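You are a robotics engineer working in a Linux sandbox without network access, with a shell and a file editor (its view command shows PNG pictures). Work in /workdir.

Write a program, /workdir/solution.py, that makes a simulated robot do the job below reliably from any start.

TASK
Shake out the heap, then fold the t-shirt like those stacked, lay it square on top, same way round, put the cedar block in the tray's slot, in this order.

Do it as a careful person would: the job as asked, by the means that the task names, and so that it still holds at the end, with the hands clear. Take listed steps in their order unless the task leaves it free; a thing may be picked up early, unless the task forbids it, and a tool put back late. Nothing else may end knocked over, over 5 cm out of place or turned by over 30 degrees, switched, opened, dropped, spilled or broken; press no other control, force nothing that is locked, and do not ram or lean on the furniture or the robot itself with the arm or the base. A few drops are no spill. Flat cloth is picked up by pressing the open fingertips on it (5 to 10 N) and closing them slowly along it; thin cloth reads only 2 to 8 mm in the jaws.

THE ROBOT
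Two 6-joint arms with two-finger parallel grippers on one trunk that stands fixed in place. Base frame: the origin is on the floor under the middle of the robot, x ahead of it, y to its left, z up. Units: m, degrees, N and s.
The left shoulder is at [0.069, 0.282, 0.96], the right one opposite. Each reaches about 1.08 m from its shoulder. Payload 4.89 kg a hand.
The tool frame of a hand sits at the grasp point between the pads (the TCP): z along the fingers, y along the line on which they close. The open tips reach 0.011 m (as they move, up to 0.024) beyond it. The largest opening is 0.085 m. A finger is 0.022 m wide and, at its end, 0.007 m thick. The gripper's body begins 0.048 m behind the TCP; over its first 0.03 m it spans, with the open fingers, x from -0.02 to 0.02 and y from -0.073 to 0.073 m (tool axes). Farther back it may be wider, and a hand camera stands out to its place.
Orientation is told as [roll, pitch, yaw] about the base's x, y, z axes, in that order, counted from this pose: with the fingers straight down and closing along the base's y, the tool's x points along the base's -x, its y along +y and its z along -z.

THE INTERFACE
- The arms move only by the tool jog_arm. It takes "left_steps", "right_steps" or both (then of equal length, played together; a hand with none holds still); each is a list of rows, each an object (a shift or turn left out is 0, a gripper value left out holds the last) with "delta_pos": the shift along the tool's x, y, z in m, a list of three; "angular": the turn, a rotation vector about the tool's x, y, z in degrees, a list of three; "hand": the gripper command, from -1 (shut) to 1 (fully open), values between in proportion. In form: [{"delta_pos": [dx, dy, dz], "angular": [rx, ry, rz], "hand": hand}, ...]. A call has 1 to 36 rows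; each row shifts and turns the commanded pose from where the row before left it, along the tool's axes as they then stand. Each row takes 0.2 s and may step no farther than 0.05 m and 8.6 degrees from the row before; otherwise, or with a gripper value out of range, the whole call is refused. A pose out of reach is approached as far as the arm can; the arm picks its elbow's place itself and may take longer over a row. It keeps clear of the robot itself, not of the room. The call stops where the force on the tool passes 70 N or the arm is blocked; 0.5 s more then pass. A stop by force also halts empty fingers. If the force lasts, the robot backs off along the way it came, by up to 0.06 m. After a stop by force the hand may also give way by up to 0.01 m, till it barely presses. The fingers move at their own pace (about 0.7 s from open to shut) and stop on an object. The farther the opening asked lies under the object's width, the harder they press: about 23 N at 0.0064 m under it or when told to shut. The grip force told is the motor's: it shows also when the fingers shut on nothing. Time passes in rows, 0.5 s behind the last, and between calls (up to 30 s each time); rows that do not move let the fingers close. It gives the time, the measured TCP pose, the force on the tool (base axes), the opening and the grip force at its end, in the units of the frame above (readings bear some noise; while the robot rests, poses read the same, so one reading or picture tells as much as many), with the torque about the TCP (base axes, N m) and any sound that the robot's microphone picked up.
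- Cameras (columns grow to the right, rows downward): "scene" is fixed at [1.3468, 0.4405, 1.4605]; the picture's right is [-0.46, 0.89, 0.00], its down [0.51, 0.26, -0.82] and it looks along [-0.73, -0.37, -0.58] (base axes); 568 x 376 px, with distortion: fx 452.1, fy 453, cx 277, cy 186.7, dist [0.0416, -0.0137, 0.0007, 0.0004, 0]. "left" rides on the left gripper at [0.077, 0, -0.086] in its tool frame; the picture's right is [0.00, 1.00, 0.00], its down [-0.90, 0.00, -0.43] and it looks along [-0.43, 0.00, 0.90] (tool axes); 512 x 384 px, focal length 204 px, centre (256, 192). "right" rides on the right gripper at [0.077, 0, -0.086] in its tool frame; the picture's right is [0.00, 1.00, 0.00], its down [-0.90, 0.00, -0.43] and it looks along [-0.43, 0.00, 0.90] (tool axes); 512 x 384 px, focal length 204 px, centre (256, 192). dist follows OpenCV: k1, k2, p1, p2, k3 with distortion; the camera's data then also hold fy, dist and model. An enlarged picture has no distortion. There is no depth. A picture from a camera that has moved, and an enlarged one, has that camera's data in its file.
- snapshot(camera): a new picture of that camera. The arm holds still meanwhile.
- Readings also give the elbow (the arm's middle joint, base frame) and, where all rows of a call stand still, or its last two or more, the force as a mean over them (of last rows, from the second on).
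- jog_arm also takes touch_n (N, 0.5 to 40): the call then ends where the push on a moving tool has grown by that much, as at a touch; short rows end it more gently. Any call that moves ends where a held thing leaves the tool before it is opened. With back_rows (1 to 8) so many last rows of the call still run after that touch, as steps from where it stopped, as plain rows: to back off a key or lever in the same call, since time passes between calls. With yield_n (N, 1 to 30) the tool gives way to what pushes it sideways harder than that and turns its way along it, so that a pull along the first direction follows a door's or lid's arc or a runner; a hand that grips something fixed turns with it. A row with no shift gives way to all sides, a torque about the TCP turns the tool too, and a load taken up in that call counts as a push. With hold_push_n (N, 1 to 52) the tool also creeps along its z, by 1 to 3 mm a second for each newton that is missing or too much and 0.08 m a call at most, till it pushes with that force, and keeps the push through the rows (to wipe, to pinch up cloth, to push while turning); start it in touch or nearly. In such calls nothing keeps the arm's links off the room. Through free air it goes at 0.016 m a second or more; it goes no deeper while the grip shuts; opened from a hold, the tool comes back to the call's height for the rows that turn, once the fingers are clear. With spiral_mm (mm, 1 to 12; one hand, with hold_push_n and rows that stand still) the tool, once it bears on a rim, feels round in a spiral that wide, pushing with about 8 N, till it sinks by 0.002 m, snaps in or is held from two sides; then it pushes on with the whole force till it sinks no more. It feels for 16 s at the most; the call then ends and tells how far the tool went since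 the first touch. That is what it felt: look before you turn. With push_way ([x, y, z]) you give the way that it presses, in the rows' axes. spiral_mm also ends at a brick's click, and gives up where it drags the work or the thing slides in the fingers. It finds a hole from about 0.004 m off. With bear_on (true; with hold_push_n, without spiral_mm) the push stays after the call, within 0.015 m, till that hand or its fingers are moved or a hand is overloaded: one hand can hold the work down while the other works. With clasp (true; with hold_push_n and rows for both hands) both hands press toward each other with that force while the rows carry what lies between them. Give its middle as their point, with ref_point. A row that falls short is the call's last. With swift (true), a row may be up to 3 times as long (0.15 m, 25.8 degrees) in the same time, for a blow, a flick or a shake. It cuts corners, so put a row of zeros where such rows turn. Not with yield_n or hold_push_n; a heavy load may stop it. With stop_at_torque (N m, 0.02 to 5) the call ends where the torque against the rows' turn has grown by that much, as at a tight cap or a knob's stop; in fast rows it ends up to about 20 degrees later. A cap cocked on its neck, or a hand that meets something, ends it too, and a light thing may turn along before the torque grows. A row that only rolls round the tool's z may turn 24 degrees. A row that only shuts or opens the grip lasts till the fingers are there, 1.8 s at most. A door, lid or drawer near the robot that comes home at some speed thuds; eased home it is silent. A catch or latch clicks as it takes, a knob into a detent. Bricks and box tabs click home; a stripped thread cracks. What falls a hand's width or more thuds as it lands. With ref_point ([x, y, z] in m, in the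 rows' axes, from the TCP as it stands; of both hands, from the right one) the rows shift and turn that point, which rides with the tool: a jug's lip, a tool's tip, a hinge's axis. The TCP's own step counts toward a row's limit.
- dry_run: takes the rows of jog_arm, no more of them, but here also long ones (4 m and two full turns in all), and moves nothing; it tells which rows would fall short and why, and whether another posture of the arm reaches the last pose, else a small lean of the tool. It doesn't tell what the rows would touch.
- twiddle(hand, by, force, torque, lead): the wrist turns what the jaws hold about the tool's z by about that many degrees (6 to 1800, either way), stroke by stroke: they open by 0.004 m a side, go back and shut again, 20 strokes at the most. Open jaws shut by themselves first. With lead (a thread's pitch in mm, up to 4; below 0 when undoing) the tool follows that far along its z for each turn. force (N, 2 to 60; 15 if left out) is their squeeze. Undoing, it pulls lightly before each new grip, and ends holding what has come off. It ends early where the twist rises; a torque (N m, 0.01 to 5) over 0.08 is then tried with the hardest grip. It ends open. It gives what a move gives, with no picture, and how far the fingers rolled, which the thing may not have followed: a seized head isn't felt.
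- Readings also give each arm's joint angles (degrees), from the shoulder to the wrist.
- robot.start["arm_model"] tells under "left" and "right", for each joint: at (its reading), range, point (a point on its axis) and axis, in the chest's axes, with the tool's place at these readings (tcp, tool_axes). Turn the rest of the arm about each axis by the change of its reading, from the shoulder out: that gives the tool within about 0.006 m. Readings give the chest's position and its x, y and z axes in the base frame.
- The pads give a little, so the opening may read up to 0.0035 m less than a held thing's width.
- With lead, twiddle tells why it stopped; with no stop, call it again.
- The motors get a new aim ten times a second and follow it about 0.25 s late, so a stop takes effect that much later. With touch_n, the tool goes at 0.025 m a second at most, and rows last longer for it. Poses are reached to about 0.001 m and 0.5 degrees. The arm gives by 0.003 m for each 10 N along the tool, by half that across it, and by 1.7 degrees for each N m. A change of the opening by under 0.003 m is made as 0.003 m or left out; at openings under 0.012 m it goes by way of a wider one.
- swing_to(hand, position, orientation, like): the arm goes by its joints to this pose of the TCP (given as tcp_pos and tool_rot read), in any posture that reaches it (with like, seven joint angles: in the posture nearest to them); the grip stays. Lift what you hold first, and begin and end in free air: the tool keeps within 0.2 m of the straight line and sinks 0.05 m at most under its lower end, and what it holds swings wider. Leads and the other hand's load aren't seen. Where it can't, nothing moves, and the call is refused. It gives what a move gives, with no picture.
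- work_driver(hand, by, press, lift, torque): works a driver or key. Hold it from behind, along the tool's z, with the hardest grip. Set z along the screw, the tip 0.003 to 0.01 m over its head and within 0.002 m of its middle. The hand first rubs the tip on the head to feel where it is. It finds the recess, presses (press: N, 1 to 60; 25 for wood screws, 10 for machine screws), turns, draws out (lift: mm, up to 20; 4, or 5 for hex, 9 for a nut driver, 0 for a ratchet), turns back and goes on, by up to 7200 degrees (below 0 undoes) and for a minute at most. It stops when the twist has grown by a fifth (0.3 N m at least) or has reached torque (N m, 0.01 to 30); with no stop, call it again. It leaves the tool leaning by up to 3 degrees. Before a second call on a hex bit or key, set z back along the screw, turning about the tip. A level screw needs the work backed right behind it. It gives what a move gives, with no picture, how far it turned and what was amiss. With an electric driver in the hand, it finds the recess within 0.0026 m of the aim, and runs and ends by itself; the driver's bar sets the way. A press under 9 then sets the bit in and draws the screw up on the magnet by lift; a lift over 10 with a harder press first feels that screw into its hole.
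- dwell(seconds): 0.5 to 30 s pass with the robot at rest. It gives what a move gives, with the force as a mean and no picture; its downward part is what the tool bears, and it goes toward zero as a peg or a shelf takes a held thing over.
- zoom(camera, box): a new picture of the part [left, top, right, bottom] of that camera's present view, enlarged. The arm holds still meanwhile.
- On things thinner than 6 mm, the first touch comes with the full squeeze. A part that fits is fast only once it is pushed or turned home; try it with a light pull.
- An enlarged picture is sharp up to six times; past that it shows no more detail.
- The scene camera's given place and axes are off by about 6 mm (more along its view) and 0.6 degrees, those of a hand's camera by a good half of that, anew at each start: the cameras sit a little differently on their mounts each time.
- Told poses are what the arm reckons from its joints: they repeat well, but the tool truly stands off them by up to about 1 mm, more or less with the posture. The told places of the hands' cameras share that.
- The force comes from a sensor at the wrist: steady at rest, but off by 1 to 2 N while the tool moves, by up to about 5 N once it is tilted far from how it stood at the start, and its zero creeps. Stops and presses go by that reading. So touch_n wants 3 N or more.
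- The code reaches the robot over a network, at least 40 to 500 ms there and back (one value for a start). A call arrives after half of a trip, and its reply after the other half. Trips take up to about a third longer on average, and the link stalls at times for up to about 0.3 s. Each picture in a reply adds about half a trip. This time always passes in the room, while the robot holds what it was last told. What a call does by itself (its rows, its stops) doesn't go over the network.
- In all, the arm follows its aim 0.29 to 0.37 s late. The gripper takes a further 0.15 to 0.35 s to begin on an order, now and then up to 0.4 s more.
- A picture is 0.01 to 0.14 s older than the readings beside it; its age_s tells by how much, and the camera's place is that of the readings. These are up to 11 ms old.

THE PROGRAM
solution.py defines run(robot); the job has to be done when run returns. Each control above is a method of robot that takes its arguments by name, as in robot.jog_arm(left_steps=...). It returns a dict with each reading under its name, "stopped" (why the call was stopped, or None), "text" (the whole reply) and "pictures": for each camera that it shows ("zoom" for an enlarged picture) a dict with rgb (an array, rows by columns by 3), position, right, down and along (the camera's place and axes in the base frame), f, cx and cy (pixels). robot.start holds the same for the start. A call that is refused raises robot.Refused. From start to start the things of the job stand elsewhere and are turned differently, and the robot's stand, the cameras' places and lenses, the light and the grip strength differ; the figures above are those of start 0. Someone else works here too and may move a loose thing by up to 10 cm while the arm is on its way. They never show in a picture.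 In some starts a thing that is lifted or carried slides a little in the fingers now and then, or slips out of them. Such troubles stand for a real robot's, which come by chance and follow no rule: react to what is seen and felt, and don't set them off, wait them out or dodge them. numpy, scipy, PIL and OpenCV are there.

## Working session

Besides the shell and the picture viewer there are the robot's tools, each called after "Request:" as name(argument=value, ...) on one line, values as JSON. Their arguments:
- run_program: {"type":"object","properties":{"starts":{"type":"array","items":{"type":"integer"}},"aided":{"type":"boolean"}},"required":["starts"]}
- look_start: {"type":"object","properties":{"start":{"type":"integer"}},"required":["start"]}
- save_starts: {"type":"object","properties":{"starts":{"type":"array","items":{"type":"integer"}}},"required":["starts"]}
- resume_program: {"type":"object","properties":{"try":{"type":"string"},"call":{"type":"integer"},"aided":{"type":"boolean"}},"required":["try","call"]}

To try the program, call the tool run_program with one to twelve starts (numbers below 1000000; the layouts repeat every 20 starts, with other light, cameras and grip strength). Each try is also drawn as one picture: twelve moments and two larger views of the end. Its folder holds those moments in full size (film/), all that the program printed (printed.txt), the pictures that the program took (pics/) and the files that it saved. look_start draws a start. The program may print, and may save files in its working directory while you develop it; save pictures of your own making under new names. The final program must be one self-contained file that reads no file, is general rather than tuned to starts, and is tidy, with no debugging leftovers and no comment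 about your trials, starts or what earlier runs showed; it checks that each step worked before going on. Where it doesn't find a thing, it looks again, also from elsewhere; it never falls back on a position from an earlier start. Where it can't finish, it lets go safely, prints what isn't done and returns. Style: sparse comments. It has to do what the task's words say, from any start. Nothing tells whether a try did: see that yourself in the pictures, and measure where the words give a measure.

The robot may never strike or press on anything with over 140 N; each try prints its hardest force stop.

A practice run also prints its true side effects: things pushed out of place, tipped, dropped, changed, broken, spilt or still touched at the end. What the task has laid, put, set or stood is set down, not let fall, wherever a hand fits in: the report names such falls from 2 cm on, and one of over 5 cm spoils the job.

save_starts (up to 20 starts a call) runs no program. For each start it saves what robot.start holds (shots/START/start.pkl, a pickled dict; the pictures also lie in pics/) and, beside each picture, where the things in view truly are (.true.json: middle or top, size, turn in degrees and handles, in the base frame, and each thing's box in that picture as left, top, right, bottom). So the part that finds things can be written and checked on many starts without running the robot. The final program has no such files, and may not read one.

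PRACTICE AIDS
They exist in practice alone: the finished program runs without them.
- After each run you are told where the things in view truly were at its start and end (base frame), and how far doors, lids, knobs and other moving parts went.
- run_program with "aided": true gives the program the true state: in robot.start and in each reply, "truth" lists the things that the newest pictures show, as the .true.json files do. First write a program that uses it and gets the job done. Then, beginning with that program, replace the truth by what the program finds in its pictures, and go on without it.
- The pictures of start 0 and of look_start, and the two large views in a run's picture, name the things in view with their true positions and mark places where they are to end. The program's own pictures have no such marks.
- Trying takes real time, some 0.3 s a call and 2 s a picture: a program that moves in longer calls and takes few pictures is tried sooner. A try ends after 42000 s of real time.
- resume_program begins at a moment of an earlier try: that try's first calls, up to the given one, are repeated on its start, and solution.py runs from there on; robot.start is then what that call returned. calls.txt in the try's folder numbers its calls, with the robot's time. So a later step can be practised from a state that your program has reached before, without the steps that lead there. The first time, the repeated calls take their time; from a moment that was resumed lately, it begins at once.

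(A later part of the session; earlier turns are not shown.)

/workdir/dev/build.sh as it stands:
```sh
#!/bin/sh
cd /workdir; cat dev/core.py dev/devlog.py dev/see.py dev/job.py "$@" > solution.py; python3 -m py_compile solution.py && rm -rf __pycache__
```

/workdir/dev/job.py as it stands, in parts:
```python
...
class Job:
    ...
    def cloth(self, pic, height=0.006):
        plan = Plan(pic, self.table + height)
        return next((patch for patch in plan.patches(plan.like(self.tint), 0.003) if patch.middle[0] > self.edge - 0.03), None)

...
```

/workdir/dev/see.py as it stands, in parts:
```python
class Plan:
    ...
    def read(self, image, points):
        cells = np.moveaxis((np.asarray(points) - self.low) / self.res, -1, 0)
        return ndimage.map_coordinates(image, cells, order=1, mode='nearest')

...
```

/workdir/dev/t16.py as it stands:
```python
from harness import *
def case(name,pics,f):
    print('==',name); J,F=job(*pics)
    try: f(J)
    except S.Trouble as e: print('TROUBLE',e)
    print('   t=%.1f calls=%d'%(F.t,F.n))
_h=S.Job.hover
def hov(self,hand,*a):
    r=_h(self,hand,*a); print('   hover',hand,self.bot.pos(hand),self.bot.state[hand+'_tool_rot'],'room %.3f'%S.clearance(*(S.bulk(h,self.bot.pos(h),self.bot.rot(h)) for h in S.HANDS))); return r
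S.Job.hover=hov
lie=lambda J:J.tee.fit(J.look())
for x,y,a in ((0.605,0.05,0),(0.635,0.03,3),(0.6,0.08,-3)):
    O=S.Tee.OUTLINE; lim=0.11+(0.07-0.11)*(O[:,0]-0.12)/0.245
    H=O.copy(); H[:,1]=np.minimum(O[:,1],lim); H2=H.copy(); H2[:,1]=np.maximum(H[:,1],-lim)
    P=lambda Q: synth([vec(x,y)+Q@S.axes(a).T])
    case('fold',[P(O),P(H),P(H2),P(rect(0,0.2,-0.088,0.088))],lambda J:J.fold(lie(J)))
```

```bash
cd /workdir/dev; sed -n 1,200p job.py
```

```text
def turned(R, yaw=0.0, tilt=0.0):
    """R tilted ahead and then turned about the vertical."""
    return Rotation.from_euler('yz', [-tilt, yaw], degrees=True).as_matrix() @ R


def blend(a, b, share):
    return a @ Rotation.from_rotvec(share * turn_between(a, b), degrees=True).as_matrix()


def facing(hand, way):
    """The heading of this direction, counted the way round that the hand's wrist prefers."""
    return (heading(way) + 90 * SIDE[hand] + 180) % 360 - 180 - 90 * SIDE[hand]


def both(value):
    return dict.fromkeys(HANDS, value)


def persist(step, *args):
    """Do a step, and up to twice more if its grip misses."""
    for _ in range(2):
        try:
            return step(*args)
        except Missed as miss:
            print('Gripping again:', miss)
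    return step(*args)
V = dict(redo=False)  # DEV


class Job:
    def __init__(self, bot):
        self.bot, self.tee = bot, Tee()
        self.table, self.edge, self.line = 0.85, 0.6, 0.05
        self.tint = self.pile_tint = self.pile = self.pile_top = self.pile_size = self.slot = self.tray_home = None

    # Looking

    def posts(self):
        return {'left': (vec(0.72, self.line + 0.07, self.table + 0.4), aim(-5, 5)),
                'right': (vec(0.6, self.line - 0.3, self.table + 0.33), aim(20, 10))}

    def aside(self, hand):
        return {hand: (vec(0.55, 0.35 * SIDE[hand], self.table + 0.33), aim())}

    def retire(self, path=None):
        if path or any(np.linalg.norm(self.bot.pos(h) - post[0]) > 0.02 for h, post in self.posts().items()):
            (path or self.bot.path(True)).dodge(self.posts(), speed=0.55, gaps=both(MAX_GAP)).play()

    def hover(self, hand, point, height, path=None):
        """A picture from above this point."""
        spot = vec(point[0] + 0.02, point[1], self.table + height)
        R = next((R for R in (aim(0, lean) for lean in range(0, 40, 5)) if reaches(hand, spot, R)), aim(0, 40))
        (path or self.bot.path(True)).to({hand: (spot, R)}, speed=0.5, gaps={hand: MAX_GAP}).play()
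        return self.bot.picture(hand)

    def views(self):
        """Pictures of the table from one place after the other."""
        self.retire()
        yield self.bot.picture('left')
        yield self.bot.picture('right')
        for hand in HANDS:
            yield self.hover(hand, vec(self.edge + 0.12, 0.35 * SIDE[hand]), 0.4)

    def cloth(self, pic, height=0.006):
        plan = Plan(pic, self.table + height)
        return next((patch for patch in plan.patches(plan.like(self.tint), 0.003) if patch.middle[0] > self.edge - 0.03), None)

    def look(self, height=0.006):
        for pic in self.views():
            patch = self.cloth(pic, height)
            if patch:
                self.retire()
                return patch
        raise Lost('the t-shirt is not in sight')

    def touch(self, hand, point, high, low):
        """The height at which the fingertips meet something, or None."""
        R = aim()
        self.bot.path(True).to({hand: tcp(at(point, high + 0.05), R)}, speed=0.5, gaps={hand: 0.02}) \
            .to({hand: tcp(at(point, high), R)}, speed=0.15).play()
        free = self.bot.path().to({hand: tcp(at(point, low), R)}, speed=0.025).play(touch_n=4)
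        height = self.bot.pos(hand)[2] - tip_length(0.02)
        self.bot.path().by({hand: 0.08 * UP}).play()
        return None if free else height

    def survey(self):
        """Find the table, the heap and the pile."""
        views = self.views()
        pics = [next(views), next(views)]
        self.table = level_height(pics, (0.62, -0.35), (0.92, 0.35), np.arange(0.7, 1.0, 0.005))
        for pic in itertools.chain(pics[:1], views):
            plan = Plan(pic, self.table)
            self.edge = table_edge(plan, (-0.2, 0.4))
            near = plan.seen & (plan.xy[..., 0] > self.edge) & (plan.xy[..., 0] < self.edge + 0.4)
            things = plan.patches(near & (np.linalg.norm(plan.tint, axis=-1) > 0.3), 0.012)
            if len(things) > 1:
                break
        else:
            raise Trouble('the heap and the pile are not both in sight')
        heap = min(things[:3], key=lambda t: abs(t.middle[1]))
        pile = next(t for t in things if t is not heap)
        self.tint, self.pile_tint = heap.tint, pile.tint
        bare = max((vec(self.edge + 0.05, y) for y in np.arange(0, 0.21, 0.05)), key=heap.outside)
        touched = self.touch('left', bare, self.table + 0.025, self.table - 0.025)
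        if touched is None:
            raise Trouble('the table top was not felt')
        self.table, self.pile_top = touched, touched + 0.07
        self.pile = (plan.eye[:2] + (pile.middle - plan.eye[:2]) * 0.87, 0.0)
        self.find_pile()
        touched = self.touch('left', self.pile[0], self.table + 0.12, self.table + 0.02)
        self.pile_top = touched + 0.001 if touched else self.pile_top
        self.find_pile()
        self.bot.log('survey', self.table, self.edge, self.tint, self.pile_tint, self.pile, self.pile_top, self.pile_size, self.slot)  # DEV

    def find_pile(self):
        for shift in ((0, -0.05), (0, -0.15), (-0.05, 0.08), (0, -0.25)):
            pic = self.hover('left', self.pile[0] + shift, 0.3)
            plan = Plan(pic, self.pile_top - 0.012)
            for patch in plan.patches(plan.like(self.pile_tint), 0.015):
                middle, size, turn = patch.box()
                rims = Plan(pic, self.table + 0.018, middle - 0.26, middle + 0.26, 0.001)
                centre, slot_turn, clearness = find_slot(rims, middle, turn, np.arange(-0.18, -0.125, 0.002))
                if clearness > 0.15:
                    self.pile, self.pile_size, self.slot = (middle, (turn + slot_turn) / 2), size + 0.012, (centre, slot_turn)
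                    return
        raise Trouble('the pile and the tray are not in sight')

    def find_slot(self):
        centre, turn = self.slot
        for shift in ((0, 0.02), (-0.06, -0.04), (0.06, 0.02)):
            rims = Plan(self.hover('left', centre + shift, 0.3), self.table + 0.018, centre - 0.26, centre + 0.26, 0.001)
            found, found_turn, clearness = find_slot(rims, centre + (shift[0], 0), turn, np.arange(-0.11, 0.11, 0.002))
            if clearness > 0.15:
                self.slot, self.pile = (found, found_turn), (self.pile[0] + found - centre, self.pile[1])
                return
        raise Trouble("the tray's slot is not in sight")

    # Taking hold of cloth

    def pinch(self, spots, gap=0.034, thickness=0.002, least_lean=0, onward=None, path=None, feel_from=0.0):
        """spots: hand -> (where the jaws shall meet, the way from there to the outer finger or None, yaw).
        onward: hand -> points that the fingertips have to reach next."""
        bot = self.bot
        routes = {}
        for h, (point, out, _) in spots.items():
            first = at(point if out is None else point + gap / 2 * out, self.table)
            routes[h] = [first, first + (0.065 + feel_from) * UP] + (onward[h] if onward else [])
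        rotations = postures(routes, {h: spot[2] for h, spot in spots.items()}, least_lean)
        low, slide = {}, {}
        for h, (point, out, _) in spots.items():
            R = rotations[h]
            across = unit(R[:2, 1])
            slide[h] = np.zeros(3) if out is None else at(-gap / 2 * across * np.sign(across @ out), 0)
            rise = thickness + 0.011 * abs(R[2, 0]) + 0.004
            low[h] = (at(point, self.table + rise) - slide[h] - tip_length(gap) * R[:, 2], R)
        path = path or bot.path(True)
        path.dodge({h: (p + (0.055 + feel_from) * UP, R) for h, (p, R) in low.items()}, speed=0.55, gaps=dict.fromkeys(spots, gap))
        arrived = path.wait(1).to({h: (p + feel_from * UP, R) for h, (p, R) in low.items()}, speed=0.15).play()
        if arrived and feel_from:
            bot.path().to(low, speed=0.025).play(touch_n=5)
        if arrived:
            push = {h: bot.force(h)[2] for h in spots}
            path = bot.path().by({h: -np.clip(0.0003 * (8 - push[h]) + 0.004 * (push[h] < 3), -0.004, 0.0064) * UP for h in spots}).wait(1)
            for k in range(5, -1, -1):
                path.by({h: slide[h] / 6 for h in spots}, gaps=dict.fromkeys(spots, gap * k / 6))
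            path.wait(1, dict.fromkeys(spots, 0.0)).play()
        if not all(map(self.holds, spots)):
            bot.path().wait(2, dict.fromkeys(spots, gap)).by(dict.fromkeys(spots, 0.1 * UP)).play()
            raise Missed('a hand got no hold of the cloth')

    def holds(self, hand):
        return 0.001 < self.bot.gap(hand) < 0.02

    def carry(self, path, hands=HANDS, **options):
        arrived = path.play(**options)
        for h in hands:
            if not self.holds(h):
                raise Trouble('the %s hand has lost the cloth' % h)
        if not arrived and 'touch_n' not in options:
            raise Trouble('a move with the cloth fell short')

    def pinch_edges(self, patch, points, out, inset=0.027, **options):
        """Both hands clip an edge of the patch near these points."""
        self.pinch({h: (patch.edge(point, out) - inset * out, out, facing(h, points[OTHER[h]] - point))
                    for h, point in points.items()}, **options)

    def grip_point(self, patch, tip):
        """A point a little inside this tip of the outline that lies on the bare table."""
        x, y = patch.points.T
        points = patch.points[(x > self.edge + 0.025) & (y < self.slot[0][1] - 0.07)]
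        if not len(points):
            raise Trouble('the t-shirt does not lie on the table')
        cost = np.linalg.norm(points - patch.inward(tip, 0.02), axis=1) + 3 * np.maximum(patch.outside(points) + 0.006, 0)
        return points[cost.argmin()]

    def last_holder(self):
        """Raise the hands and open all but one that still holds cloth; gives that hand or None."""
        bot = self.bot
```

```bash
cd /workdir/dev; sed -n 200,495p job.py
```

```text
        bot = self.bot
        hand = next(filter(self.holds, HANDS), None)
        path = bot.path().wait(2, {h: 0.05 for h in HANDS if h != hand})
        path.by({h: max(0.0, self.table + 0.2 - bot.pos(h)[2]) * UP for h in HANDS}).play()
        return hand

    def put_down(self):
        """Lower any cloth that is held onto the free part of the table."""
        hand = self.last_holder()
        if hand is None:
            return
        s, y = SIDE[hand], self.line - 0.07
        path = self.bot.path(True).to(self.aside(OTHER[hand]), speed=0.5)
        path.to({hand: (vec(0.73, y, self.table + 0.48), aim(-30 * s, 60))}, speed=0.25).wait(2)
        path.to({hand: (vec(0.76, y, self.table + 0.08), aim(-45 * s, 20))}, speed=0.25).play()
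        self.bot.path().wait(2, {hand: 0.06}).by({hand: 0.12 * UP}).play()

    # Shaking out

    def shake(self, path, hands):
        for stroke in (1, -1, 1, -1):
            path.by(dict.fromkeys(hands, stroke * vec(-0.055, 0, 0.12)), speed=0.7).wait(1)
        return path.wait(1)

    def pair(self, x, y, height, half, tilt, lean=10):
        return {h: tcp(vec(x, y + SIDE[h] * half, self.table + height), clip_pose(h, tilt, lean)) for h in HANDS}

    def span(self):
        tips = [self.bot.pos(h) + 0.024 * self.bot.rot(h)[:, 2] for h in HANDS]
        return np.linalg.norm(tips[0] - tips[1])

    def hang(self, drop, slack):
        """Lift the cloth by both hands, draw it taut and shake it; gives half the distance between the hands."""
        bot = self.bot
        path = bot.path(True).by(both(0.055 * UP))
        path.to(self.pair(0.79, self.line + 0.02, drop + 0.06, self.span() / 2 - 0.004, 45), speed=0.35)
        self.carry(self.shake(path, HANDS) if slack > 0.1 else path)
        self.bot.snap('scene', 'lifted')  # DEV
        pull = min(slack, 0.225 - self.span() / 2)
        if pull > 0.003:
            self.carry(bot.path().by({h: vec(0, SIDE[h] * pull, 0) for h in HANDS}, speed=0.025), touch_n=3)
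        self.carry(self.shake(bot.path(True).by({h: vec(0, -SIDE[h] * 0.005, 0) for h in HANDS}), HANDS))
        self.bot.snap('scene', 'hang')  # DEV
        return self.span() / 2

    def lay(self, drop, end, half):
        """Drag the hanging cloth flat towards the robot and let go of it at x = end."""
        wide = max(0.0, half - 0.12)
        path = self.bot.path(True).to(self.pair(self.edge + 0.425 - 0.7 * wide, self.line + wide, drop, half, 65), speed=0.3)
        self.carry(path.wait(1).to(self.pair(end, self.line, 0.022, half, 30), speed=0.28))
        path = self.bot.path(True).wait(1, both(0.04))
        self.retire(path.by(both(vec(-0.035, 0, 0.012)), speed=0.1).by(both(vec(-0.01, 0, 0.09))))

    def lay_ahead(self, drop, half):
        """Draw the hanging shirt onto the table over its edge, and let go when its lower end has come up."""
        path, y = self.bot.path(True), self.line + 0.005
        path.to(self.pair(self.edge - 0.06, y, drop + 0.04, half, 25, 15), speed=0.35, ease=True).wait(1)
        path.to(self.pair(self.edge - 0.04, y, drop, half, 25, 15), speed=0.2)
        self.carry(path.to(self.pair(self.edge + drop + 0.002, y, 0.016, half, 25, 20), speed=0.28))
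        self.bot.snap('scene', 'ahead')  # DEV
        path = self.bot.path(True).wait(1, both(0.03))
        self.retire(path.by(both(vec(0.02, 0, 0.004)), speed=0.08).by(both(vec(-0.015, 0, 0.055))))

    def trail(self, hand):
        """Shake the cloth that one hand holds and lay it out in a line across the table."""
        s = SIDE[hand]
        path = self.bot.path(True).by({hand: 0.06 * UP}).to(self.aside(OTHER[hand]), speed=0.5)
        path.to({hand: (vec(0.74, self.line, self.table + 0.44), aim(-25 * s, 60))}, speed=0.4)
        self.shake(path, [hand]).to({hand: (vec(0.73, self.line - 0.16 * s, self.table + 0.45), aim(-35 * s, 65))}, speed=0.3)
        path.to({hand: (vec(0.76, self.line + 0.02 * s, self.table + 0.24), aim(-40 * s, 40))}, speed=0.3)
        self.carry(path.to({hand: (vec(0.78, self.line + 0.23 * s, self.table + 0.06), clip_pose(hand, 0, 20))}, speed=0.3), [hand])

    def spread_by_ends(self, patch):
        ends = dict(zip(HANDS, sorted(patch.ends(), key=lambda p: -p[1])))
        spots = {h: (self.grip_point(patch, ends[h]), None, facing(h, ends[OTHER[h]] - ends[h])) for h in HANDS}
        self.pinch(spots, gap=0.045, thickness=0.004, least_lean=15)
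        self.lay(0.3, self.edge + 0.05, self.hang(0.33, 0.15))

    def spread_by_lowest(self, hand):
        """Hang the shirt from this hand and take what hung lowest with the other, till two far corners are held."""
        bot = self.bot
        for k in range(3):
            take = OTHER[hand]
            self.trail(hand)
            patch = self.cloth(self.hover(take, vec(self.edge + 0.1, self.line + 0.12 * SIDE[take]), 0.36))
            if patch is None:
                raise Trouble('the t-shirt is not in sight')
            reach = patch.rim - bot.pos(hand)[:2]
            tip = patch.rim[np.argmax(np.linalg.norm(reach, axis=1) * (reach[:, 1] * SIDE[take] > 0))]
            self.pinch({take: (self.grip_point(patch, tip), None, facing(take, bot.pos(hand)[:2] - tip))}, gap=0.04, least_lean=15)
            if self.span() > 0.37 or k == 2:
                break
            bot.path().wait(2, {hand: MAX_GAP}).by({hand: 0.1 * UP}).play()
            hand = take
        self.lay(0.3, self.edge + 0.05, self.hang(0.33, 0.08))

    def spread_by_one_end(self, patch, which):
        point = self.grip_point(patch, sorted(patch.ends(), key=lambda p: abs(p[0] - 0.76))[which])
        hand = 'left' if point[1] > self.line else 'right'
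        path = self.bot.path(True).to(self.aside(OTHER[hand]), speed=0.5)
        self.pinch({hand: (point, None, -30 * SIDE[hand])}, gap=0.045, thickness=0.004, path=path)
        self.spread_by_lowest(hand)

    def take_edge(self, lie, own, down):
        """Clip the hem or the shoulders; tells whether that edge was the far one."""
        out = unit(lie.place((own[0, 0] + 0.01 * down, 0)) - lie.place((own[0, 0] - 0.01 * down, 0)))
        left, right = sorted(lie.place(own), key=lambda p: -p[1])
        self.pinch_edges(lie.patch, {'left': left, 'right': right}, out)
        return out[0] * (left - right)[1] > out[1] * (left - right)[0]

    def spread_by_hem(self, lie):
        """Lift the shirt by its hem and lay it face down with its collar towards the robot."""
        far = self.take_edge(lie, Tee.HEM - (0, 0.02) * np.sign(Tee.HEM), 1)
        if lie.front_up(self.tint) == far:
            self.change_hands('left' if far else 'right')
        self.lay_ahead(0.365, self.hang(0.365, 0.02))

    def spread_by_shoulders(self, lie):
        self.take_edge(lie, Tee.SHOULDERS, -1)
        self.lay(0.335, self.edge + 0.06, self.hang(0.345, 0.02))

    def change_hands(self, far):
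        """Put the two grips down one behind the other and take them up again the other way round."""
        bot, half = self.bot, self.span() / 2 - 0.003

        def tips(share, shift, height):
            across = axes(-90 * SIDE[far] * share)[:, 1]
            return {h: at((self.edge + 0.185, self.line + shift) + SIDE[h] * half * across, self.table + height) for h in HANDS}

        last = postures({h: [tips(1, -0.09, 0.02)[h], tips(1, -0.115, 0.08)[h]] for h in HANDS},
                        {h: -90 * SIDE[h] - 90 * SIDE[far] for h in HANDS})
        path = bot.path(True).by(both(0.055 * UP))
        for share, shift, height in ((0.33, 0.07, 0.27), (0.67, 0.01, 0.16), (1, -0.09, 0.02)):
            path.to({h: tcp(tip, turned(turned(last[h], 90 * SIDE[far] * (1 - share)), tilt=45 * (1 - share)))
                     for h, tip in tips(share, shift, height).items()}, speed=0.3)
        self.carry(path)
        points = {OTHER[h]: bot.pos(h)[:2] + 0.024 * bot.rot(h)[:2, 2] for h in HANDS}
        path = bot.path(True).wait(1, both(0.04)).by(both(vec(0, -0.025, 0.005)), speed=0.1).by(both(0.055 * UP))
        apart = {h: (vec(0.76, self.line - 0.05 + SIDE[h] * 0.17, self.table + 0.25), clip_pose(h, 15, 0)) for h in HANDS}
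        self.retire(path.dodge(apart, speed=0.5))
        patch = self.look()
        self.pinch_edges(patch, points, vec(0, -1), path=bot.path(True).to(apart, speed=0.55))

    def ready_to_fold(self, lie):
        if not (lie.misfit < 0.011 and lie.frame[0, 0] > 0.98 and lie.unfolded(Tee.COLLAR, Tee.SHOULDERS, Tee.SIDES, Tee.FLANKS)):
            return False
        low, high = lie.patch.extent(np.eye(2))
        return (lie.front_up(self.tint) is False and low[0] > self.edge - 0.015 and high[0] < self.edge + 0.425
                and abs(lie.patch.middle[1] - self.line) < 0.04)

    def shake_out(self, fresh):
        """Spread the shirt again and again, till it lies flat and face down with its collar towards the robot."""
        hand, troubles = None, 0
        for _ in range(14):
            try:
                if hand:
                    self.spread_by_lowest(hand)
                else:
                    self.clear_block()
                    lie = self.tee.fit(self.look())
                    self.bot.zoom('left', [106, 40, 406, 265], 'state')  # DEV
                    self.bot.log('STATE misfit', lie.misfit * 1000, 'area', lie.patch.area, 'flat', lie.flat, 'origin', lie.origin, 'd', lie.frame[:, 0], 'front', lie.front_up(self.tint), 'sh', lie.free(Tee.SHOULDERS), 'hem', lie.free(Tee.HEM), 'off', vec(*[lie.off(x) for x in (Tee.COLLAR, Tee.HEM, Tee.SIDES, Tee.CUFFS)]), self.ready_to_fold(lie))  # DEV
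                    if self.ready_to_fold(lie):
                        return lie
                    if troubles < 2 and lie.free(Tee.HEM):
                        self.spread_by_hem(lie)
                    elif troubles < 2 and lie.free(Tee.SHOULDERS):
                        self.spread_by_shoulders(lie)
                    elif fresh:
                        fresh = False
                        self.spread_by_ends(lie.patch)
                    else:
                        self.spread_by_one_end(lie.patch, troubles % 2)
                hand, troubles = None, 0
            except Lost:
                raise
            except Trouble as trouble:
                print('Spreading the t-shirt again:', trouble)
                self.bot.log('TROUBLE', trouble)  # DEV
                hand, troubles = self.last_holder(), troubles + 1
                if hand and troubles > 2:
                    self.put_down()
                    hand = None
        raise Trouble('the t-shirt would not lie flat')

    # Folding

    def arc(self, point, radius, way, height, share):
        angle = share * math.pi
        return at(point + radius * (1 - math.cos(angle)) * way, self.table + 0.003 + 0.85 * radius * math.sin(angle) + height * share)

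    def fold_over(self, flaps, way, finish, **options):
        """flaps: hand -> (point, its distance from the fold, height at the end, yaw). Turns the flap over;
        finish gives a hand's last rotation from its first."""
        bot = self.bot
        self.pinch({h: (flap[0], -way, flap[3]) for h, flap in flaps.items()}, **options)
        start = {h: bot.rot(h) for h in HANDS}
        path = bot.path()
        for share in np.linspace(0, 1, 10)[1:]:
            path.to({h: tcp(self.arc(point, radius, way, height, share), blend(start[h], finish(h, start[h]), share))
                     for h, (point, radius, height, _) in flaps.items()}, speed=0.17)
        path.play()
        self.bot.snap('scene', 'over')  # DEV

    def let_go(self, hands, way):
        """A path that opens these hands, wipes the edge that they held flat and lifts them."""
        path = self.bot.path(True)
        for gap in (0.015, 0.03):
            path.by({h: at(0.008 * way, 0.006 * abs(self.bot.rot(h)[2, 1])) for h in hands}, gaps=dict.fromkeys(hands, gap))
        path.wait(1, dict.fromkeys(hands, 0.03)).by(dict.fromkeys(hands, at(0.025 * way, 0.004)), speed=0.08)
        return path.by(dict.fromkeys(hands, vec(-0.025, 0, 0.05)))

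    def overhang(self, lie, patch, hand, stations):
        """How far the shirt reaches beyond the pile's width on this hand's side, at these distances from the collar."""
        down, across = lie.own(patch.points).T
        return vec(*(np.max(SIDE[hand] * across[np.abs(down - d) < 0.012], initial=0) for d in stations)) - self.pile_size[1] / 2

    def fold_side(self, lie, hand, underlay, taper):
        """This hand takes the hem corner on its own side, the other one the sleeve. The first lets go
        and watches the fold while the second draws it in to the pile's width."""
        patch, along, out = self.look(), lie.frame[:, 0], SIDE[hand] * lie.frame[:, 1]
        half, own = self.pile_size[1] / 2, lie.own(patch.points)
        length = (patch.edge(lie.origin + Tee.LENGTH * along + 0.11 * out, along, 0.05) - lie.origin) @ along
        sleeve = own[(SIDE[hand] * own[:, 1] > Tee.HALF + 0.01) & (own[:, 0] < 0.2), 0]
        sleeve = np.clip(sleeve.mean() if len(sleeve) else 0, 0.095, 0.12)
        flaps = {}
        for h, down, inset, width, height in ((hand, min(length - 0.028, 0.98 - lie.origin[0]), 0.024, half - taper, 0.015),
                                              (OTHER[hand], sleeve, 0.03, half - 0.003, 0.02 + underlay)):
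            spine = lie.origin + down * along
            point = patch.edge(spine + 0.16 * out, out, 0.08) - inset * out
            flaps[h] = (point, (point - spine) @ out - (width + 0.005), height, heading(along))
        onward = {h: [self.arc(point, radius, -out, height, share) for share in (0.3, 0.6, 1.0)]
                  + [at(point - (2 * radius + 0.04) * out, self.table + 0.025)] for h, (point, radius, height, _) in flaps.items()}
        roll = Rotation.from_rotvec(SIDE[hand] * 45 * at(along, 0), degrees=True).as_matrix()
        self.fold_over(flaps, -out, lambda h, R: R if h == hand else roll @ R, gap=0.032, least_lean=15, onward=onward)
        pic = self.hover(hand, lie.origin + 0.02 * along + half * out, 0.28, self.let_go([hand], -out).by({hand: 0.06 * UP}))
        for _ in range(3):
            patch = self.cloth(pic, 0.012)
            over = self.overhang(lie, patch, hand, (0.06, 0.1, 0.14)) + 0.008 if patch else np.zeros(3)
            excess = (over.max() + over.mean()) / 2
            self.bot.log('FOLD held', hand, over - 0.008, excess)  # DEV
            if excess < 0.004 or not self.holds(OTHER[hand]):
                break
            shift = np.clip(over[0] - over[2], 0, 0.012) * along - min(1.8 * excess, 0.035) * out
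            self.bot.path().by({OTHER[hand]: at(shift, 0)}, speed=0.1).play()
            pic = self.bot.picture(hand)
        self.retire(self.let_go([OTHER[hand]], -out))

    def fold_in_half(self, turn):
        patch, frame = self.look(), axes(turn)
        (top, _), (bottom, _) = patch.extent(frame)
        local = patch.points @ frame
        sides = np.percentile(local[local[:, 0] > bottom - 0.04, 1], [99, 1])
        fold = top + self.pile_size[0] - 0.005
        flaps = {}
        for h in HANDS:
            across = sides.mean() + SIDE[h] * max(0.042, np.ptp(sides) / 2 - 0.027)
            point = patch.edge(frame @ (bottom, across), frame[:, 0]) - 0.027 * frame[:, 0]
            flaps[h] = (point, point @ frame[:, 0] - fold, 0.034, turn - 75 * SIDE[h])
        self.fold_over(flaps, -frame[:, 0], lambda h, R: turned(clip_pose(h, 40, 28), turn), gap=0.04, thickness=0.004, least_lean=25)
        self.retire(self.let_go(HANDS, -frame[:, 0]))

    def check_strip(self, lie):
        patch = self.look(0.01)
        sides = np.column_stack([self.overhang(lie, patch, h, (0.06, 0.1, 0.14, 0.19, 0.27, 0.34)) for h in HANDS])
        self.bot.log('FOLD sides', sides.T)  # DEV
        if sides.max() > 0.016 or sides.sum(1).max() > 0.018 or sides[:4].sum(1).mean() < -0.032 or sides.sum(1).min() < -0.06:
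            self.bot.log('FOLD would be refused')  # DEV
            return  # DEV
            raise Trouble('the side folds did not come out straight')

    def check_square(self, turn):
        patch = self.look(0.015)
        size = np.ptp(patch.extent(axes(turn)), axis=0)
        self.bot.log('FOLD cross', size, patch.area / size.prod(), turn)  # DEV
        if np.abs(size - self.pile_size).max() > 0.035 or patch.area < 0.8 * size.prod():
            raise Trouble('the cross fold did not come out square')

    def fold(self, lie):
        """Fold the sides in and the hem up to the collar; gives the heading of the folded shirt."""
        turn = heading(lie.frame[:, 0])
        persist(self.fold_side, lie, 'left', 0.0, 0.022)
        self.look()  # DEV
        self.bot.zoom('left', [106, 50, 406, 275], 'fold1')  # DEV
        persist(self.fold_side, lie, 'right', 0.008, 0.017)
        self.check_strip(lie)
        self.bot.zoom('left', [106, 50, 406, 275], 'fold2')  # DEV
        persist(self.fold_in_half, turn)
        self.bot.zoom('left', [106, 50, 406, 275], 'fold3')  # DEV
        self.check_square(turn)
        return turn

    # Stacking

    def slide_tray(self, shift):
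        """Take the slot's outer wall and slide the tray over the table."""
```

```bash
cd /workdir/dev; sed -n 494,707p job.py
```

```text
    def slide_tray(self, shift):
        """Take the slot's outer wall and slide the tray over the table."""
        bot, (centre, turn) = self.bot, self.slot
        grip, R = tcp(at(centre - (SLOT[1] + WALL) / 2 * axes(turn)[:, 1], self.table + 0.009), aim(turn))
        bot.path(True).to({'left': (grip + 0.13 * UP, R)}, speed=0.5, gaps={'left': 0.028}).wait(1).to({'left': (grip + 0.02 * UP, R)}).play()
        try:
            if bot.path().to({'left': (grip, R)}, speed=0.025).play(touch_n=6):
                bot.path().wait(1, {'left': 0.0}).play()
                if bot.gap('left') > 0.003:
                    self.tray_home = centre if self.tray_home is None else self.tray_home
                    bot.path().by({'left': at(shift, 0)}, speed=0.1, ease=True).play()
                    moved = (bot.pos('left') - grip)[:2]
                    self.slot, self.pile = (centre + moved, turn), (self.pile[0] + moved, self.pile[1])
        finally:
            bot.path().wait(1, {'left': 0.022}).by({'left': 0.16 * UP}).play()

    def over_pile(self, middle, turn, ahead, height, half, tilt):
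        return {h: tcp(at(middle + axes(turn) @ (ahead, SIDE[h] * half), self.pile_top + height),
                       turned(clip_pose(h, tilt, 25), turn)) for h in HANDS}

    def draw_tray_near(self):
        """Bring the pile within reach of both hands."""
        beside = self.look(0.015).rim[:, 1].max() + 0.02
        for _ in range(5):
            self.find_pile()
            (middle, turn), (centre, slot_turn) = self.pile, self.slot
            corners = centre + (SLOT / 2 + WALL) * np.array([(1, -1), (-1, -1)]) @ axes(slot_turn).T
            sideways = min(0.0, beside - corners[:, 1].min())
            for back in np.arange(0, max(middle[0] - self.edge - 0.075, 0.001), 0.005):
                shift = vec(-back, sideways)
                if reaches('right', *self.over_pile(middle + shift, turn, self.pile_size[0] / 2 + 0.015, 0.2, 0.06, 62)['right']):
                    break
            self.bot.log('TRAY', shift, self.pile, self.slot)  # DEV
            if np.linalg.norm(shift) < 0.018:
                return
            self.slide_tray(shift)
        raise Trouble('the tray could not be drawn near')

    def return_tray(self):
        if self.tray_home is None:
            return
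        for _ in range(5):
            self.find_slot()
            shift = self.tray_home - self.slot[0]
            if np.linalg.norm(shift) < 0.02:
                self.tray_home = None
                return
            self.slide_tray(shift)
        raise Trouble('the tray is not back in its place')

    def stack(self, turn):
        """Lift the shirt by its closed edge, so that it turns front up, and drag it flat onto the pile."""
        bot, patch, frame = self.bot, self.look(0.015), axes(turn)
        local = patch.points @ frame
        middle = frame @ (patch.extent(frame)[:, 0].mean(), local[:, 1].mean())
        half = np.ptp(np.percentile(local[local[:, 0] > middle @ frame[:, 0] + 0.03, 1], [2, 98])) / 2 - 0.025
        edges = [patch.edge(middle + frame @ (0.1, SIDE[h] * half), frame[:, 0]) for h in HANDS]
        ahead = (np.mean(edges, axis=0) - middle) @ frame[:, 0] - 0.028
        spots = {h: (middle + frame @ (ahead, SIDE[h] * half), frame[:, 0], turn - 90 * SIDE[h]) for h in HANDS}
        self.pinch(spots, gap=0.045, thickness=0.004, least_lean=25)
        half, reach = self.span() / 2, self.pile_size[0] / 2
        path = bot.path(True).by(both(vec(-0.03, 0, 0.08)), speed=0.25)
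        path.to(self.over_pile(middle, turn, -0.03, 0.25, half, 40), speed=0.34)
        path.to(self.over_pile(*self.pile, 0.03, 0.25, half, 55), speed=0.34, ease=True)
        path.to(self.over_pile(*self.pile, reach + 0.012, 0.19, half, 62), speed=0.2)
        self.carry(path.wait(1).to(self.over_pile(*self.pile, -reach + 0.02, 0.022, half, 45), speed=0.25))
        self.bot.snap('scene', 'pilelaid')  # DEV
        back = at(-axes(self.pile[1])[:, 0], 0)
        path = bot.path(True).wait(1, both(0.04)).by(both(0.05 * back + 0.015 * UP), speed=0.08)
        self.retire(path.by(both(0.02 * back + 0.1 * UP)))

    def stack_fault(self):
        """How far the shirt on the pile is off, as a share of what is allowed."""
        middle, turn = self.pile
        patch = self.cloth(self.hover('left', middle + (0.02, 0), 0.3), self.pile_top + 0.012 - self.table)
        self.bot.zoom('left', [146, 50, 366, 215], 'stacked')  # DEV
        self.bot.snap('scene', 'stacked')  # DEV
        if patch is None:
            return math.inf
        frame, plan = axes(turn), patch.plan
        rim = (patch.rim - middle) @ frame
        low, high = np.percentile(rim, [12, 88], axis=0)
        printed = (patch.points[plan.share(self.tint)[patch.mask] < 0.4] - middle) @ frame
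        if len(printed) < 40:
            return math.inf
        chest = np.median(printed, axis=0) - (rim[:, 0].max() - Tee.PRINT[0], (low[1] + high[1]) / 2)
        faults = (np.abs(np.r_[low, high] - np.r_[-self.pile_size, self.pile_size] / 2).max() / 0.025,
                  np.abs(high - low - self.pile_size).max() / 0.025,
                  np.maximum(low - rim, rim - high).max() / 0.017,
                  np.abs(chest / (0.04, 0.02)).max())
        self.bot.log('STACKED', low, high, rim.min(0), rim.max(0), chest, vec(*faults), self.pile, self.pile_size)  # DEV
        return max(faults)

    def clear_tray(self):
        """Put the shirt back on the table if a hand holds it or it lies on the tray, and the tray in its place."""
        self.put_down()
        for _ in range(3 if self.tray_home is not None else 0):
            if self.look().rim[:, 1].max() < self.slot[0][1] - SLOT[1] / 2:
                break
            patch = self.cloth(self.hover('left', self.slot[0] + (0, 0.1), 0.38), self.pile_top - self.table)
            if patch:
                persist(lambda: self.pinch({'left': (patch.deepest(), None, 0.0)}, gap=0.05, feel_from=self.pile_top + 0.05 - self.table))
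                self.put_down()
        self.retire()
        self.return_tray()

    def do_shirt(self):
        for attempt, leeway in enumerate((1.0, 1.0, 1.2, 1.6)):
            try:
                turn = self.fold(self.shake_out(fresh=attempt == 0))
                self.draw_tray_near()
                persist(self.stack, turn)
                fault = self.stack_fault()
                fault = 9 if V['redo'] else 0; V['redo'] = False  # DEV
                if fault < leeway:
                    return
                raise Trouble('it does not lie neatly on the pile')
            except Lost:
                raise
            except Trouble as trouble:
                print('Starting over with the t-shirt:', trouble)
                self.bot.log('TROUBLE', trouble)  # DEV
                self.clear_tray()
        raise Trouble('the t-shirt could not be folded and stacked neatly')

    # The block

    def locate_block(self, hand, near):
        found = find_block(Plan(self.hover(hand, near, 0.22), self.table + BLOCK[2] - 0.003))
        return found if found and np.linalg.norm(found[0] - near) < 0.2 else None

    def search_block(self):
        for pic in self.views():
            found = find_block(Plan(pic, self.table + BLOCK[2] - 0.005))
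            if found:
                return found[0]
        raise Trouble('the cedar block is not in sight')

    def in_slot(self, middle, turn):
        centre, slot_turn = self.slot
        corners = middle + (BLOCK[:2] / 2 * np.array([(1, 1), (1, -1), (-1, 1), (-1, -1)])) @ axes(turn).T
        return (np.abs((corners - centre) @ axes(slot_turn)) < SLOT / 2 + 0.002).all()

    def move_block(self, hand, middle, turn, target, target_turn):
        """The left hand takes the block by its ends, to keep clear of the pile; the right one by its sides."""
        bot = self.bot
        offset, width = (90, BLOCK[0]) if hand == 'left' else (0, BLOCK[1])
        gap, turn = min(MAX_GAP, width + 0.03), (turn + 90) % 180 - 90
        R = postures({hand: [at(middle, self.table + z) for z in (0, 0.1)]}, {hand: turn + offset})[hand]
        grip = at(middle, self.table + 0.005) - tip_length(width) * R[:, 2]
        path = bot.path(True).dodge({hand: (grip + 0.1 * UP, R), **self.aside(OTHER[hand])}, speed=0.4, gaps={hand: gap})
        path.wait(1).to({hand: (grip + 0.025 * UP, R)}).play()
        bot.path().to({hand: (grip, R)}, speed=0.025).play(touch_n=5)
        bot.path().wait(1, {hand: width - 0.02}).play()
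        if width - 0.016 < bot.gap(hand) < width + 0.008:
            R = turned(R, target_turn - turn)
            down = at(target, self.table + 0.002) - tip_length(width) * R[:, 2]
            path = bot.path().by({hand: 0.032 * UP}, speed=0.15)
            if path.to({hand: (at(down, path.end(hand)[0][2]), R)}, speed=0.2, ease=True).play():
                bot.path().to({hand: (down, R)}, speed=0.025).play(touch_n=3.5)
        bot.path().wait(1, {hand: gap}).by({hand: 0.14 * UP}).play()

    def clear_block(self):
        """Move the block aside if it lies where the shirt is to be spread."""
        found = find_block(Plan(next(self.views()), self.table + BLOCK[2] - 0.005))
        if found and -0.255 < found[0][1] - self.line < 0:
            self.bot.path(True).to(self.aside('left'), speed=0.5).play()
            found = self.locate_block('right', found[0])
            if found:
                self.move_block('right', *found, vec(self.edge + 0.12, self.line - 0.32), 0.0)

    def place_block(self):
        for _ in range(9):
            middle = self.search_block()
            hand = 'left' if reaches('left', at(middle, self.table + 0.13), aim()) else 'right'
            if hand == 'left':
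                self.find_slot()
            found = self.locate_block(hand, middle)
            if found is None:
                continue
            if self.in_slot(*found):
                return
            self.move_block(hand, *found, *(self.slot if hand == 'left' else (vec(self.edge + 0.14, self.line), 0.0)))
        raise Trouble('the cedar block would not go into the slot')

    def give_up(self):
        """Let go of what is held and leave the tray where it stood."""
        try:
            self.put_down()
            self.retire()
            self.return_tray()
            self.retire()
        except Trouble as trouble:
            print('Could not tidy up:', trouble)


def run(robot):
    job = Job(Bot(robot))
    job = Job(DevBot(robot))  # DEV
    V.update(VARIANTS.get(start_no(robot), {}))  # DEV
    steps = [('looking over the table', job.survey),
             ('shaking out, folding and stacking the t-shirt', job.do_shirt),
             ('sliding the tray back', job.return_tray),
             ('putting the cedar block in the slot', job.place_block),
             ('taking the hands away', job.retire)]
    for k, (_, step) in enumerate(steps):
        try:
            step()
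        except Trouble as trouble:
            job.give_up()
            print('Stopped, as %s. Not done: %s.' % (trouble, '; '.join(name for name, _ in steps[k:])))
            return
    print('Done: the t-shirt is on the pile and the cedar block in the slot.')
VARIANTS = {}  # DEV
```

```bash
cd /workdir/dev; python3 - <<'E'
s=open('job.py').read()
s=s.replace("""        for _ in range(3):
            patch = self.cloth(pic, 0.012)
""","""        for most in (0.035, 0.028, 0.018):
            patch = self.cloth(pic, 0.012)
""").replace("min(1.8 * excess, 0.035) * out","min(1.8 * excess, most) * out")
open('job.py','w').write(s)
E
sh build.sh; python3 t16.py 2>&1 | tail -5
```

```text
 [ 0.029  0.023  0.017  0.008 -0.004 -0.016]]
FOLD would be refused
   postures {'left': ([0.98, 0.1], 'want', -78, 'yaw', -63, 'lean', 30), 'right': ([0.98, 0.02], 'want', 72, 'yaw', 57, 'lean', 35)}
FOLD cross [0.197 0.174] 1.0115888370309825 -2.961155274682601
   t=49.2 calls=21
```

Request:
run_program(starts=[19,0,1,2,3,7], aided=true)

```text
start 19: the program ran to its end; ended at 273 s after 142 calls; force stops 0; side effects: none; picture: runs/013_start19/film.png
truly, at the start (base frame, m): yellow t-shirt middle [0.819, 0.076, 0.887], its own corners (two of the hem, then the upper outer ends) [[0.752, 0.043, 0.854], [0.821, 0.041, 0.852], [0.883, 0.003, 0.855], [0.784, 0.165, 0.855]], the middle of its top edge [0.882, 0.12, 0.859], 18% lying open; cedar block middle [0.728, -0.238, 0.86], turned -114.0 degrees; tray's slot top [0.782, 0.395, 0.858], turned -85.0 degrees; folded green t-shirt middle [0.769, 0.545, 0.909], turned -85.0 degrees; wooden tray middle [0.772, 0.503, 0.859], turned -85.0 degrees; folded white t-shirt middle [0.77, 0.553, 0.888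], turned -84.0 degrees; folded blue t-shirt middle [0.765, 0.546, 0.868], turned -86.0 degrees
truly, at the end (base frame, m): yellow t-shirt middle [0.754, 0.546, 0.933], its own corners (two of the hem, then the upper outer ends) [[0.846, 0.636, 0.919], [0.833, 0.511, 0.931], [0.749, 0.514, 0.933], [0.784, 0.518, 0.945]], the middle of its top edge [0.854, 0.545, 0.92], 29% lying open; cedar block middle [0.775, 0.395, 0.868], turned -85.0 degrees; tray's slot top [0.777, 0.396, 0.858], turned -85.0 degrees; eyelet press lever middle [1.045, -0.23, 1.149], turned to -0.0 degrees (shut 0.0, open 50.0)
truly, parts that move: eyelet press lever turns from 0 (shut) to 50 (open) degrees: -0 at the start, -0 to -0 on the way, -0 at the end; work table third drawer slides from 0 (shut) to 296 (open) mm: 0 at the start, 0 to 0 on the way, 0 at the end; work table second drawer slides from 0 (shut) to 296 (open) mm: 0 at the start, 0 to 0 on the way, 0 at the end; eyelet press ram slides from 0 (shut) to 22 (open) mm: -0 at the start, -0 to -0 on the way, -0 at the end; label printer power switch turns from -7 (shut) to 7 (open) degrees: -7 at the start, -7 to -7 on the way, -7 at the end; label printer lid turns from 0 (shut) to 100 (open) degrees: -0 at the start, -0 to -0 on the way, -0 at the end; heat press heat dial turns from 0 (shut) to 180 (open) degrees: 0 at the start, 0 to 0 on the way, 0 at the end
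Done: the t-shirt is on the pile and the cedar block in the slot.

start 0: the program ran to its end; ended at 271 s after 136 calls; force stops 0; side effects: none; picture: runs/013_start0/film.png
truly, at the start (base frame, m): yellow t-shirt middle [0.821, 0.065, 0.887], its own corners (two of the hem, then the upper outer ends) [[0.888, 0.097, 0.854], [0.819, 0.099, 0.852], [0.757, 0.137, 0.855], [0.856, -0.025, 0.855]], the middle of its top edge [0.758, 0.02, 0.859], 18% lying open; cedar block middle [0.726, -0.266, 0.86], turned -108.0 degrees; tray's slot top [0.772, 0.398, 0.858], turned -94.0 degrees; folded green t-shirt middle [0.782, 0.549, 0.909], turned -93.0 degrees; wooden tray middle [0.779, 0.507, 0.859], turned -94.0 degrees; folded white t-shirt middle [0.784, 0.554, 0.888], turned -92.0 degrees; folded blue t-shirt middle [0.778, 0.548, 0.868], turned -95.0 degrees
truly, at the end (base frame, m): yellow t-shirt middle [0.78, 0.555, 0.932], its own corners (two of the hem, then the upper outer ends) [[0.859, 0.63, 0.916], [0.855, 0.484, 0.925], [0.817, 0.553, 0.923], [0.817, 0.615, 0.936]], the middle of its top edge [0.884, 0.531, 0.917], 31% lying open; cedar block middle [0.772, 0.404, 0.868], turned -95.0 degrees; tray's slot top [0.77, 0.402, 0.858], turned -94.0 degrees; eyelet press lever middle [1.045, -0.23, 1.149], turned to -0.0 degrees (shut 0.0, open 50.0)
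truly, parts that move: eyelet press lever turns from 0 (shut) to 50 (open) degrees: -0 at the start, -0 to -0 on the way, -0 at the end; work table second drawer slides from 0 (shut) to 296 (open) mm: 0 at the start, 0 to 0 on the way, 0 at the end; work table third drawer slides from 0 (shut) to 296 (open) mm: 0 at the start, 0 to 0 on the way, 0 at the end; eyelet press ram slides from 0 (shut) to 22 (open) mm: -0 at the start, -0 to -0 on the way, -0 at the end; label printer power switch turns from -7 (shut) to 7 (open) degrees: -7 at the start, -7 to -7 on the way, -7 at the end; label printer lid turns from 0 (shut) to 100 (open) degrees: -0 at the start, -0 to -0 on the way, -0 at the end; heat press heat dial turns from 0 (shut) to 180 (open) degrees: 0 at the start, 0 to 0 on the way, 0 at the end
Done: the t-shirt is on the pile and the cedar block in the slot.

start 1: the program ran to its end; ended at 256 s after 144 calls; force stops 0; side effects: none; picture: runs/013_start1/film.png
truly, at the start (base frame, m): yellow t-shirt middle [0.819, 0.076, 0.887], its own corners (two of the hem, then the upper outer ends) [[0.752, 0.043, 0.854], [0.821, 0.041, 0.852], [0.883, 0.003, 0.855], [0.784, 0.165, 0.855]], the middle of its top edge [0.882, 0.12, 0.859], 18% lying open; cedar block middle [0.704, -0.244, 0.86], turned -66.0 degrees; tray's slot top [0.773, 0.376, 0.858], turned -83.0 degrees
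truly, at the end (base frame, m): yellow t-shirt middle [0.745, 0.526, 0.933], its own corners (two of the hem, then the upper outer ends) [[0.835, 0.598, 0.924], [0.829, 0.457, 0.923], [0.759, 0.531, 0.923], [0.766, 0.55, 0.934]], the middle of its top edge [0.844, 0.533, 0.921], 29% lying open; cedar block middle [0.77, 0.374, 0.868], turned -84.0 degrees; tray's slot top [0.772, 0.375, 0.858], turned -83.0 degrees; eyelet press lever middle [1.045, -0.23, 1.149], turned to -0.0 degrees (shut 0.0, open 50.0)
truly, parts that move: eyelet press lever turns from 0 (shut) to 50 (open) degrees: -0 at the start, -0 to -0 on the way, -0 at the end; work table second drawer slides from 0 (shut) to 296 (open) mm: 0 at the start, 0 to 0 on the way, 0 at the end; work table third drawer slides from 0 (shut) to 296 (open) mm: 0 at the start, 0 to 0 on the way, 0 at the end; eyelet press ram slides from 0 (shut) to 22 (open) mm: -0 at the start, -0 to -0 on the way, -0 at the end; label printer power switch turns from -7 (shut) to 7 (open) degrees: -7 at the start, -7 to -7 on the way, -7 at the end; label printer lid turns from 0 (shut) to 100 (open) degrees: -0 at the start, -0 to -0 on the way, -0 at the end; heat press heat dial turns from 0 (shut) to 180 (open) degrees: 0 at the start, 0 to 0 on the way, 0 at the end
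Done: the t-shirt is on the pile and the cedar block in the slot.

start 2: the program ran to its end; ended at 274 s after 136 calls; force stops 0; side effects: none; picture: runs/013_start2/film.png
truly, at the start (base frame, m): yellow t-shirt middle [0.821, 0.065, 0.887], its own corners (two of the hem, then the upper outer ends) [[0.888, 0.097, 0.854], [0.819, 0.099, 0.852], [0.757, 0.137, 0.855], [0.856, -0.025, 0.855]], the middle of its top edge [0.758, 0.02, 0.859], 18% lying open; cedar block middle [0.709, -0.27, 0.86], turned -120.0 degrees; tray's slot top [0.768, 0.395, 0.858], turned -92.0 degrees
truly, at the end (base frame, m): yellow t-shirt middle [0.752, 0.545, 0.936], its own corners (two of the hem, then the upper outer ends) [[0.832, 0.565, 0.927], [0.792, 0.537, 0.934], [0.78, 0.543, 0.936], [0.815, 0.559, 0.934]], the middle of its top edge [0.863, 0.499, 0.921], 31% lying open; cedar block middle [0.77, 0.396, 0.868], turned -92.0 degrees; tray's slot top [0.769, 0.396, 0.858], turned -92.0 degrees; eyelet press lever middle [1.045, -0.23, 1.149], turned to -0.0 degrees (shut 0.0, open 50.0)
truly, parts that move: eyelet press lever turns from 0 (shut) to 50 (open) degrees: -0 at the start, -0 to -0 on the way, -0 at the end; work table second drawer slides from 0 (shut) to 296 (open) mm: 0 at the start, 0 to 0 on the way, 0 at the end; work table third drawer slides from 0 (shut) to 296 (open) mm: 0 at the start, 0 to 0 on the way, 0 at the end; eyelet press ram slides from 0 (shut) to 22 (open) mm: -0 at the start, -0 to -0 on the way, -0 at the end; label printer power switch turns from -7 (shut) to 7 (open) degrees: -7 at the start, -7 to -7 on the way, -7 at the end; heat press heat dial turns from 0 (shut) to 180 (open) degrees: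 0 at the start, 0 to 0 on the way, 0 at the end; label printer lid turns from 0 (shut) to 100 (open) degrees: -0 at the start, -0 to -0 on the way, -0 at the end
Done: the t-shirt is on the pile and the cedar block in the slot.

start 3: the program ran to its end; ended at 334 s after 161 calls; force stops 0; side effects: none; picture: runs/013_start3/film.png
truly, at the start (base frame, m): yellow t-shirt middle [0.821, 0.065, 0.887], its own corners (two of the hem, then the upper outer ends) [[0.888, 0.097, 0.854], [0.819, 0.099, 0.852], [0.757, 0.137, 0.855], [0.856, -0.025, 0.855]], the middle of its top edge [0.758, 0.02, 0.859], 18% lying open; cedar block middle [0.72, -0.248, 0.86], turned -103.0 degrees; tray's slot top [0.742, 0.384, 0.858], turned -98.0 degrees; folded green t-shirt middle [0.763, 0.534, 0.909], turned -98.0 degrees; wooden tray middle [0.757, 0.492, 0.859], turned -98.0 degrees
truly, at the end (base frame, m): yellow t-shirt middle [0.766, 0.536, 0.929], its own corners (two of the hem, then the upper outer ends) [[0.853, 0.628, 0.869], [0.833, 0.449, 0.926], [0.802, 0.52, 0.93], [0.825, 0.561, 0.931]], the middle of its top edge [0.861, 0.49, 0.918], 35% lying open; cedar block middle [0.742, 0.387, 0.868], turned -98.0 degrees; tray's slot top [0.742, 0.388, 0.858], turned -98.0 degrees; eyelet press lever middle [1.045, -0.23, 1.149], turned to -0.0 degrees (shut 0.0, open 50.0)
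truly, parts that move: eyelet press lever turns from 0 (shut) to 50 (open) degrees: -0 at the start, -0 to -0 on the way, -0 at the end; work table second drawer slides from 0 (shut) to 296 (open) mm: 0 at the start, 0 to 0 on the way, 0 at the end; work table third drawer slides from 0 (shut) to 296 (open) mm: 0 at the start, 0 to 0 on the way, 0 at the end; eyelet press ram slides from 0 (shut) to 22 (open) mm: -0 at the start, -0 to -0 on the way, -0 at the end; label printer power switch turns from -7 (shut) to 7 (open) degrees: -7 at the start, -7 to -7 on the way, -7 at the end; heat press heat dial turns from 0 (shut) to 180 (open) degrees: 0 at the start, 0 to 0 on the way, 0 at the end; label printer lid turns from 0 (shut) to 100 (open) degrees: -0 at the start, -0 to -0 on the way, -0 at the end
Done: the t-shirt is on the pile and the cedar block in the slot.

start 7: the program ran to its end; ended at 317 s after 141 calls; force stops 0; side effects: child tee is still touched; picture: runs/013_start7/film.png
truly, at the start (base frame, m): yellow t-shirt middle [0.819, 0.076, 0.887], its own corners (two of the hem, then the upper outer ends) [[0.752, 0.043, 0.854], [0.821, 0.041, 0.852], [0.883, 0.003, 0.855], [0.784, 0.165, 0.855]], the middle of its top edge [0.882, 0.12, 0.859], 18% lying open; cedar block middle [0.713, -0.248, 0.86], turned -107.0 degrees; tray's slot top [0.767, 0.395, 0.858], turned -92.0 degrees
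truly, at the end (base frame, m): yellow t-shirt middle [0.778, 0.05, 0.864], its own corners (two of the hem, then the upper outer ends) [[0.864, 0.004, 0.852], [0.781, -0.188, 0.894], [0.748, 0.036, 0.851], [0.718, 0.258, 0.862]], the middle of its top edge [0.807, 0.174, 0.851], 39% lying open; cedar block middle [0.713, -0.248, 0.86], turned -107.0 degrees; tray's slot top [0.767, 0.395, 0.858], turned -92.0 degrees; wooden tray middle [0.771, 0.504, 0.859], turned -92.0 degrees; eyelet press ram middle [1.07, -0.23, 0.959], slid to -0.0 (shut 0.0, open 0.022); folded blue t-shirt middle [0.768, 0.545, 0.868], turned -93.0 degrees; folded green t-shirt middle [0.773, 0.546, 0.909], turned -92.0 degrees; folded white t-shirt middle [0.774, 0.551, 0.888], turned -91.0 degrees; blank coaster middle [0.82, -0.52, 0.852], turned 96.0 degrees; eyelet press lever middle [1.045, -0.23, 1.149], turned to -0.0 degrees (shut 0.0, open 50.0); heat press heat dial middle [0.97, -0.545, 0.888], turned to 0.0 degrees (shut 0.0, open 180.0); transfer sheet middle [0.69, -0.59, 0.851], its own corners [[0.74, -0.64, 0.85], [0.74, -0.54, 0.85], [0.64, -0.54, 0.85], [0.64, -0.64, 0.85]], 100% lying open; blank coaster middle [0.82, -0.625, 0.852], turned 93.0 degrees
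truly, parts that move: eyelet press lever turns from 0 (shut) to 50 (open) degrees: -0 at the start, -0 to -0 on the way, -0 at the end; work table second drawer slides from 0 (shut) to 296 (open) mm: 0 at the start, 0 to 0 on the way, 0 at the end; work table third drawer slides from 0 (shut) to 296 (open) mm: 0 at the start, 0 to 0 on the way, 0 at the end; eyelet press ram slides from 0 (shut) to 22 (open) mm: -0 at the start, -0 to -0 on the way, -0 at the end; label printer power switch turns from -7 (shut) to 7 (open) degrees: -7 at the start, -7 to -7 on the way, -7 at the end; label printer lid turns from 0 (shut) to 100 (open) degrees: -0 at the start, -0 to -0 on the way, -0 at the end; heat press heat dial turns from 0 (shut) to 180 (open) degrees: 0 at the start, 0 to 0 on the way, 0 at the end
Gripping again: a hand got no hold of the cloth
Gripping again: a hand got no hold of the cloth
Starting over with the t-shirt: a hand got no hold of the cloth
cap
```

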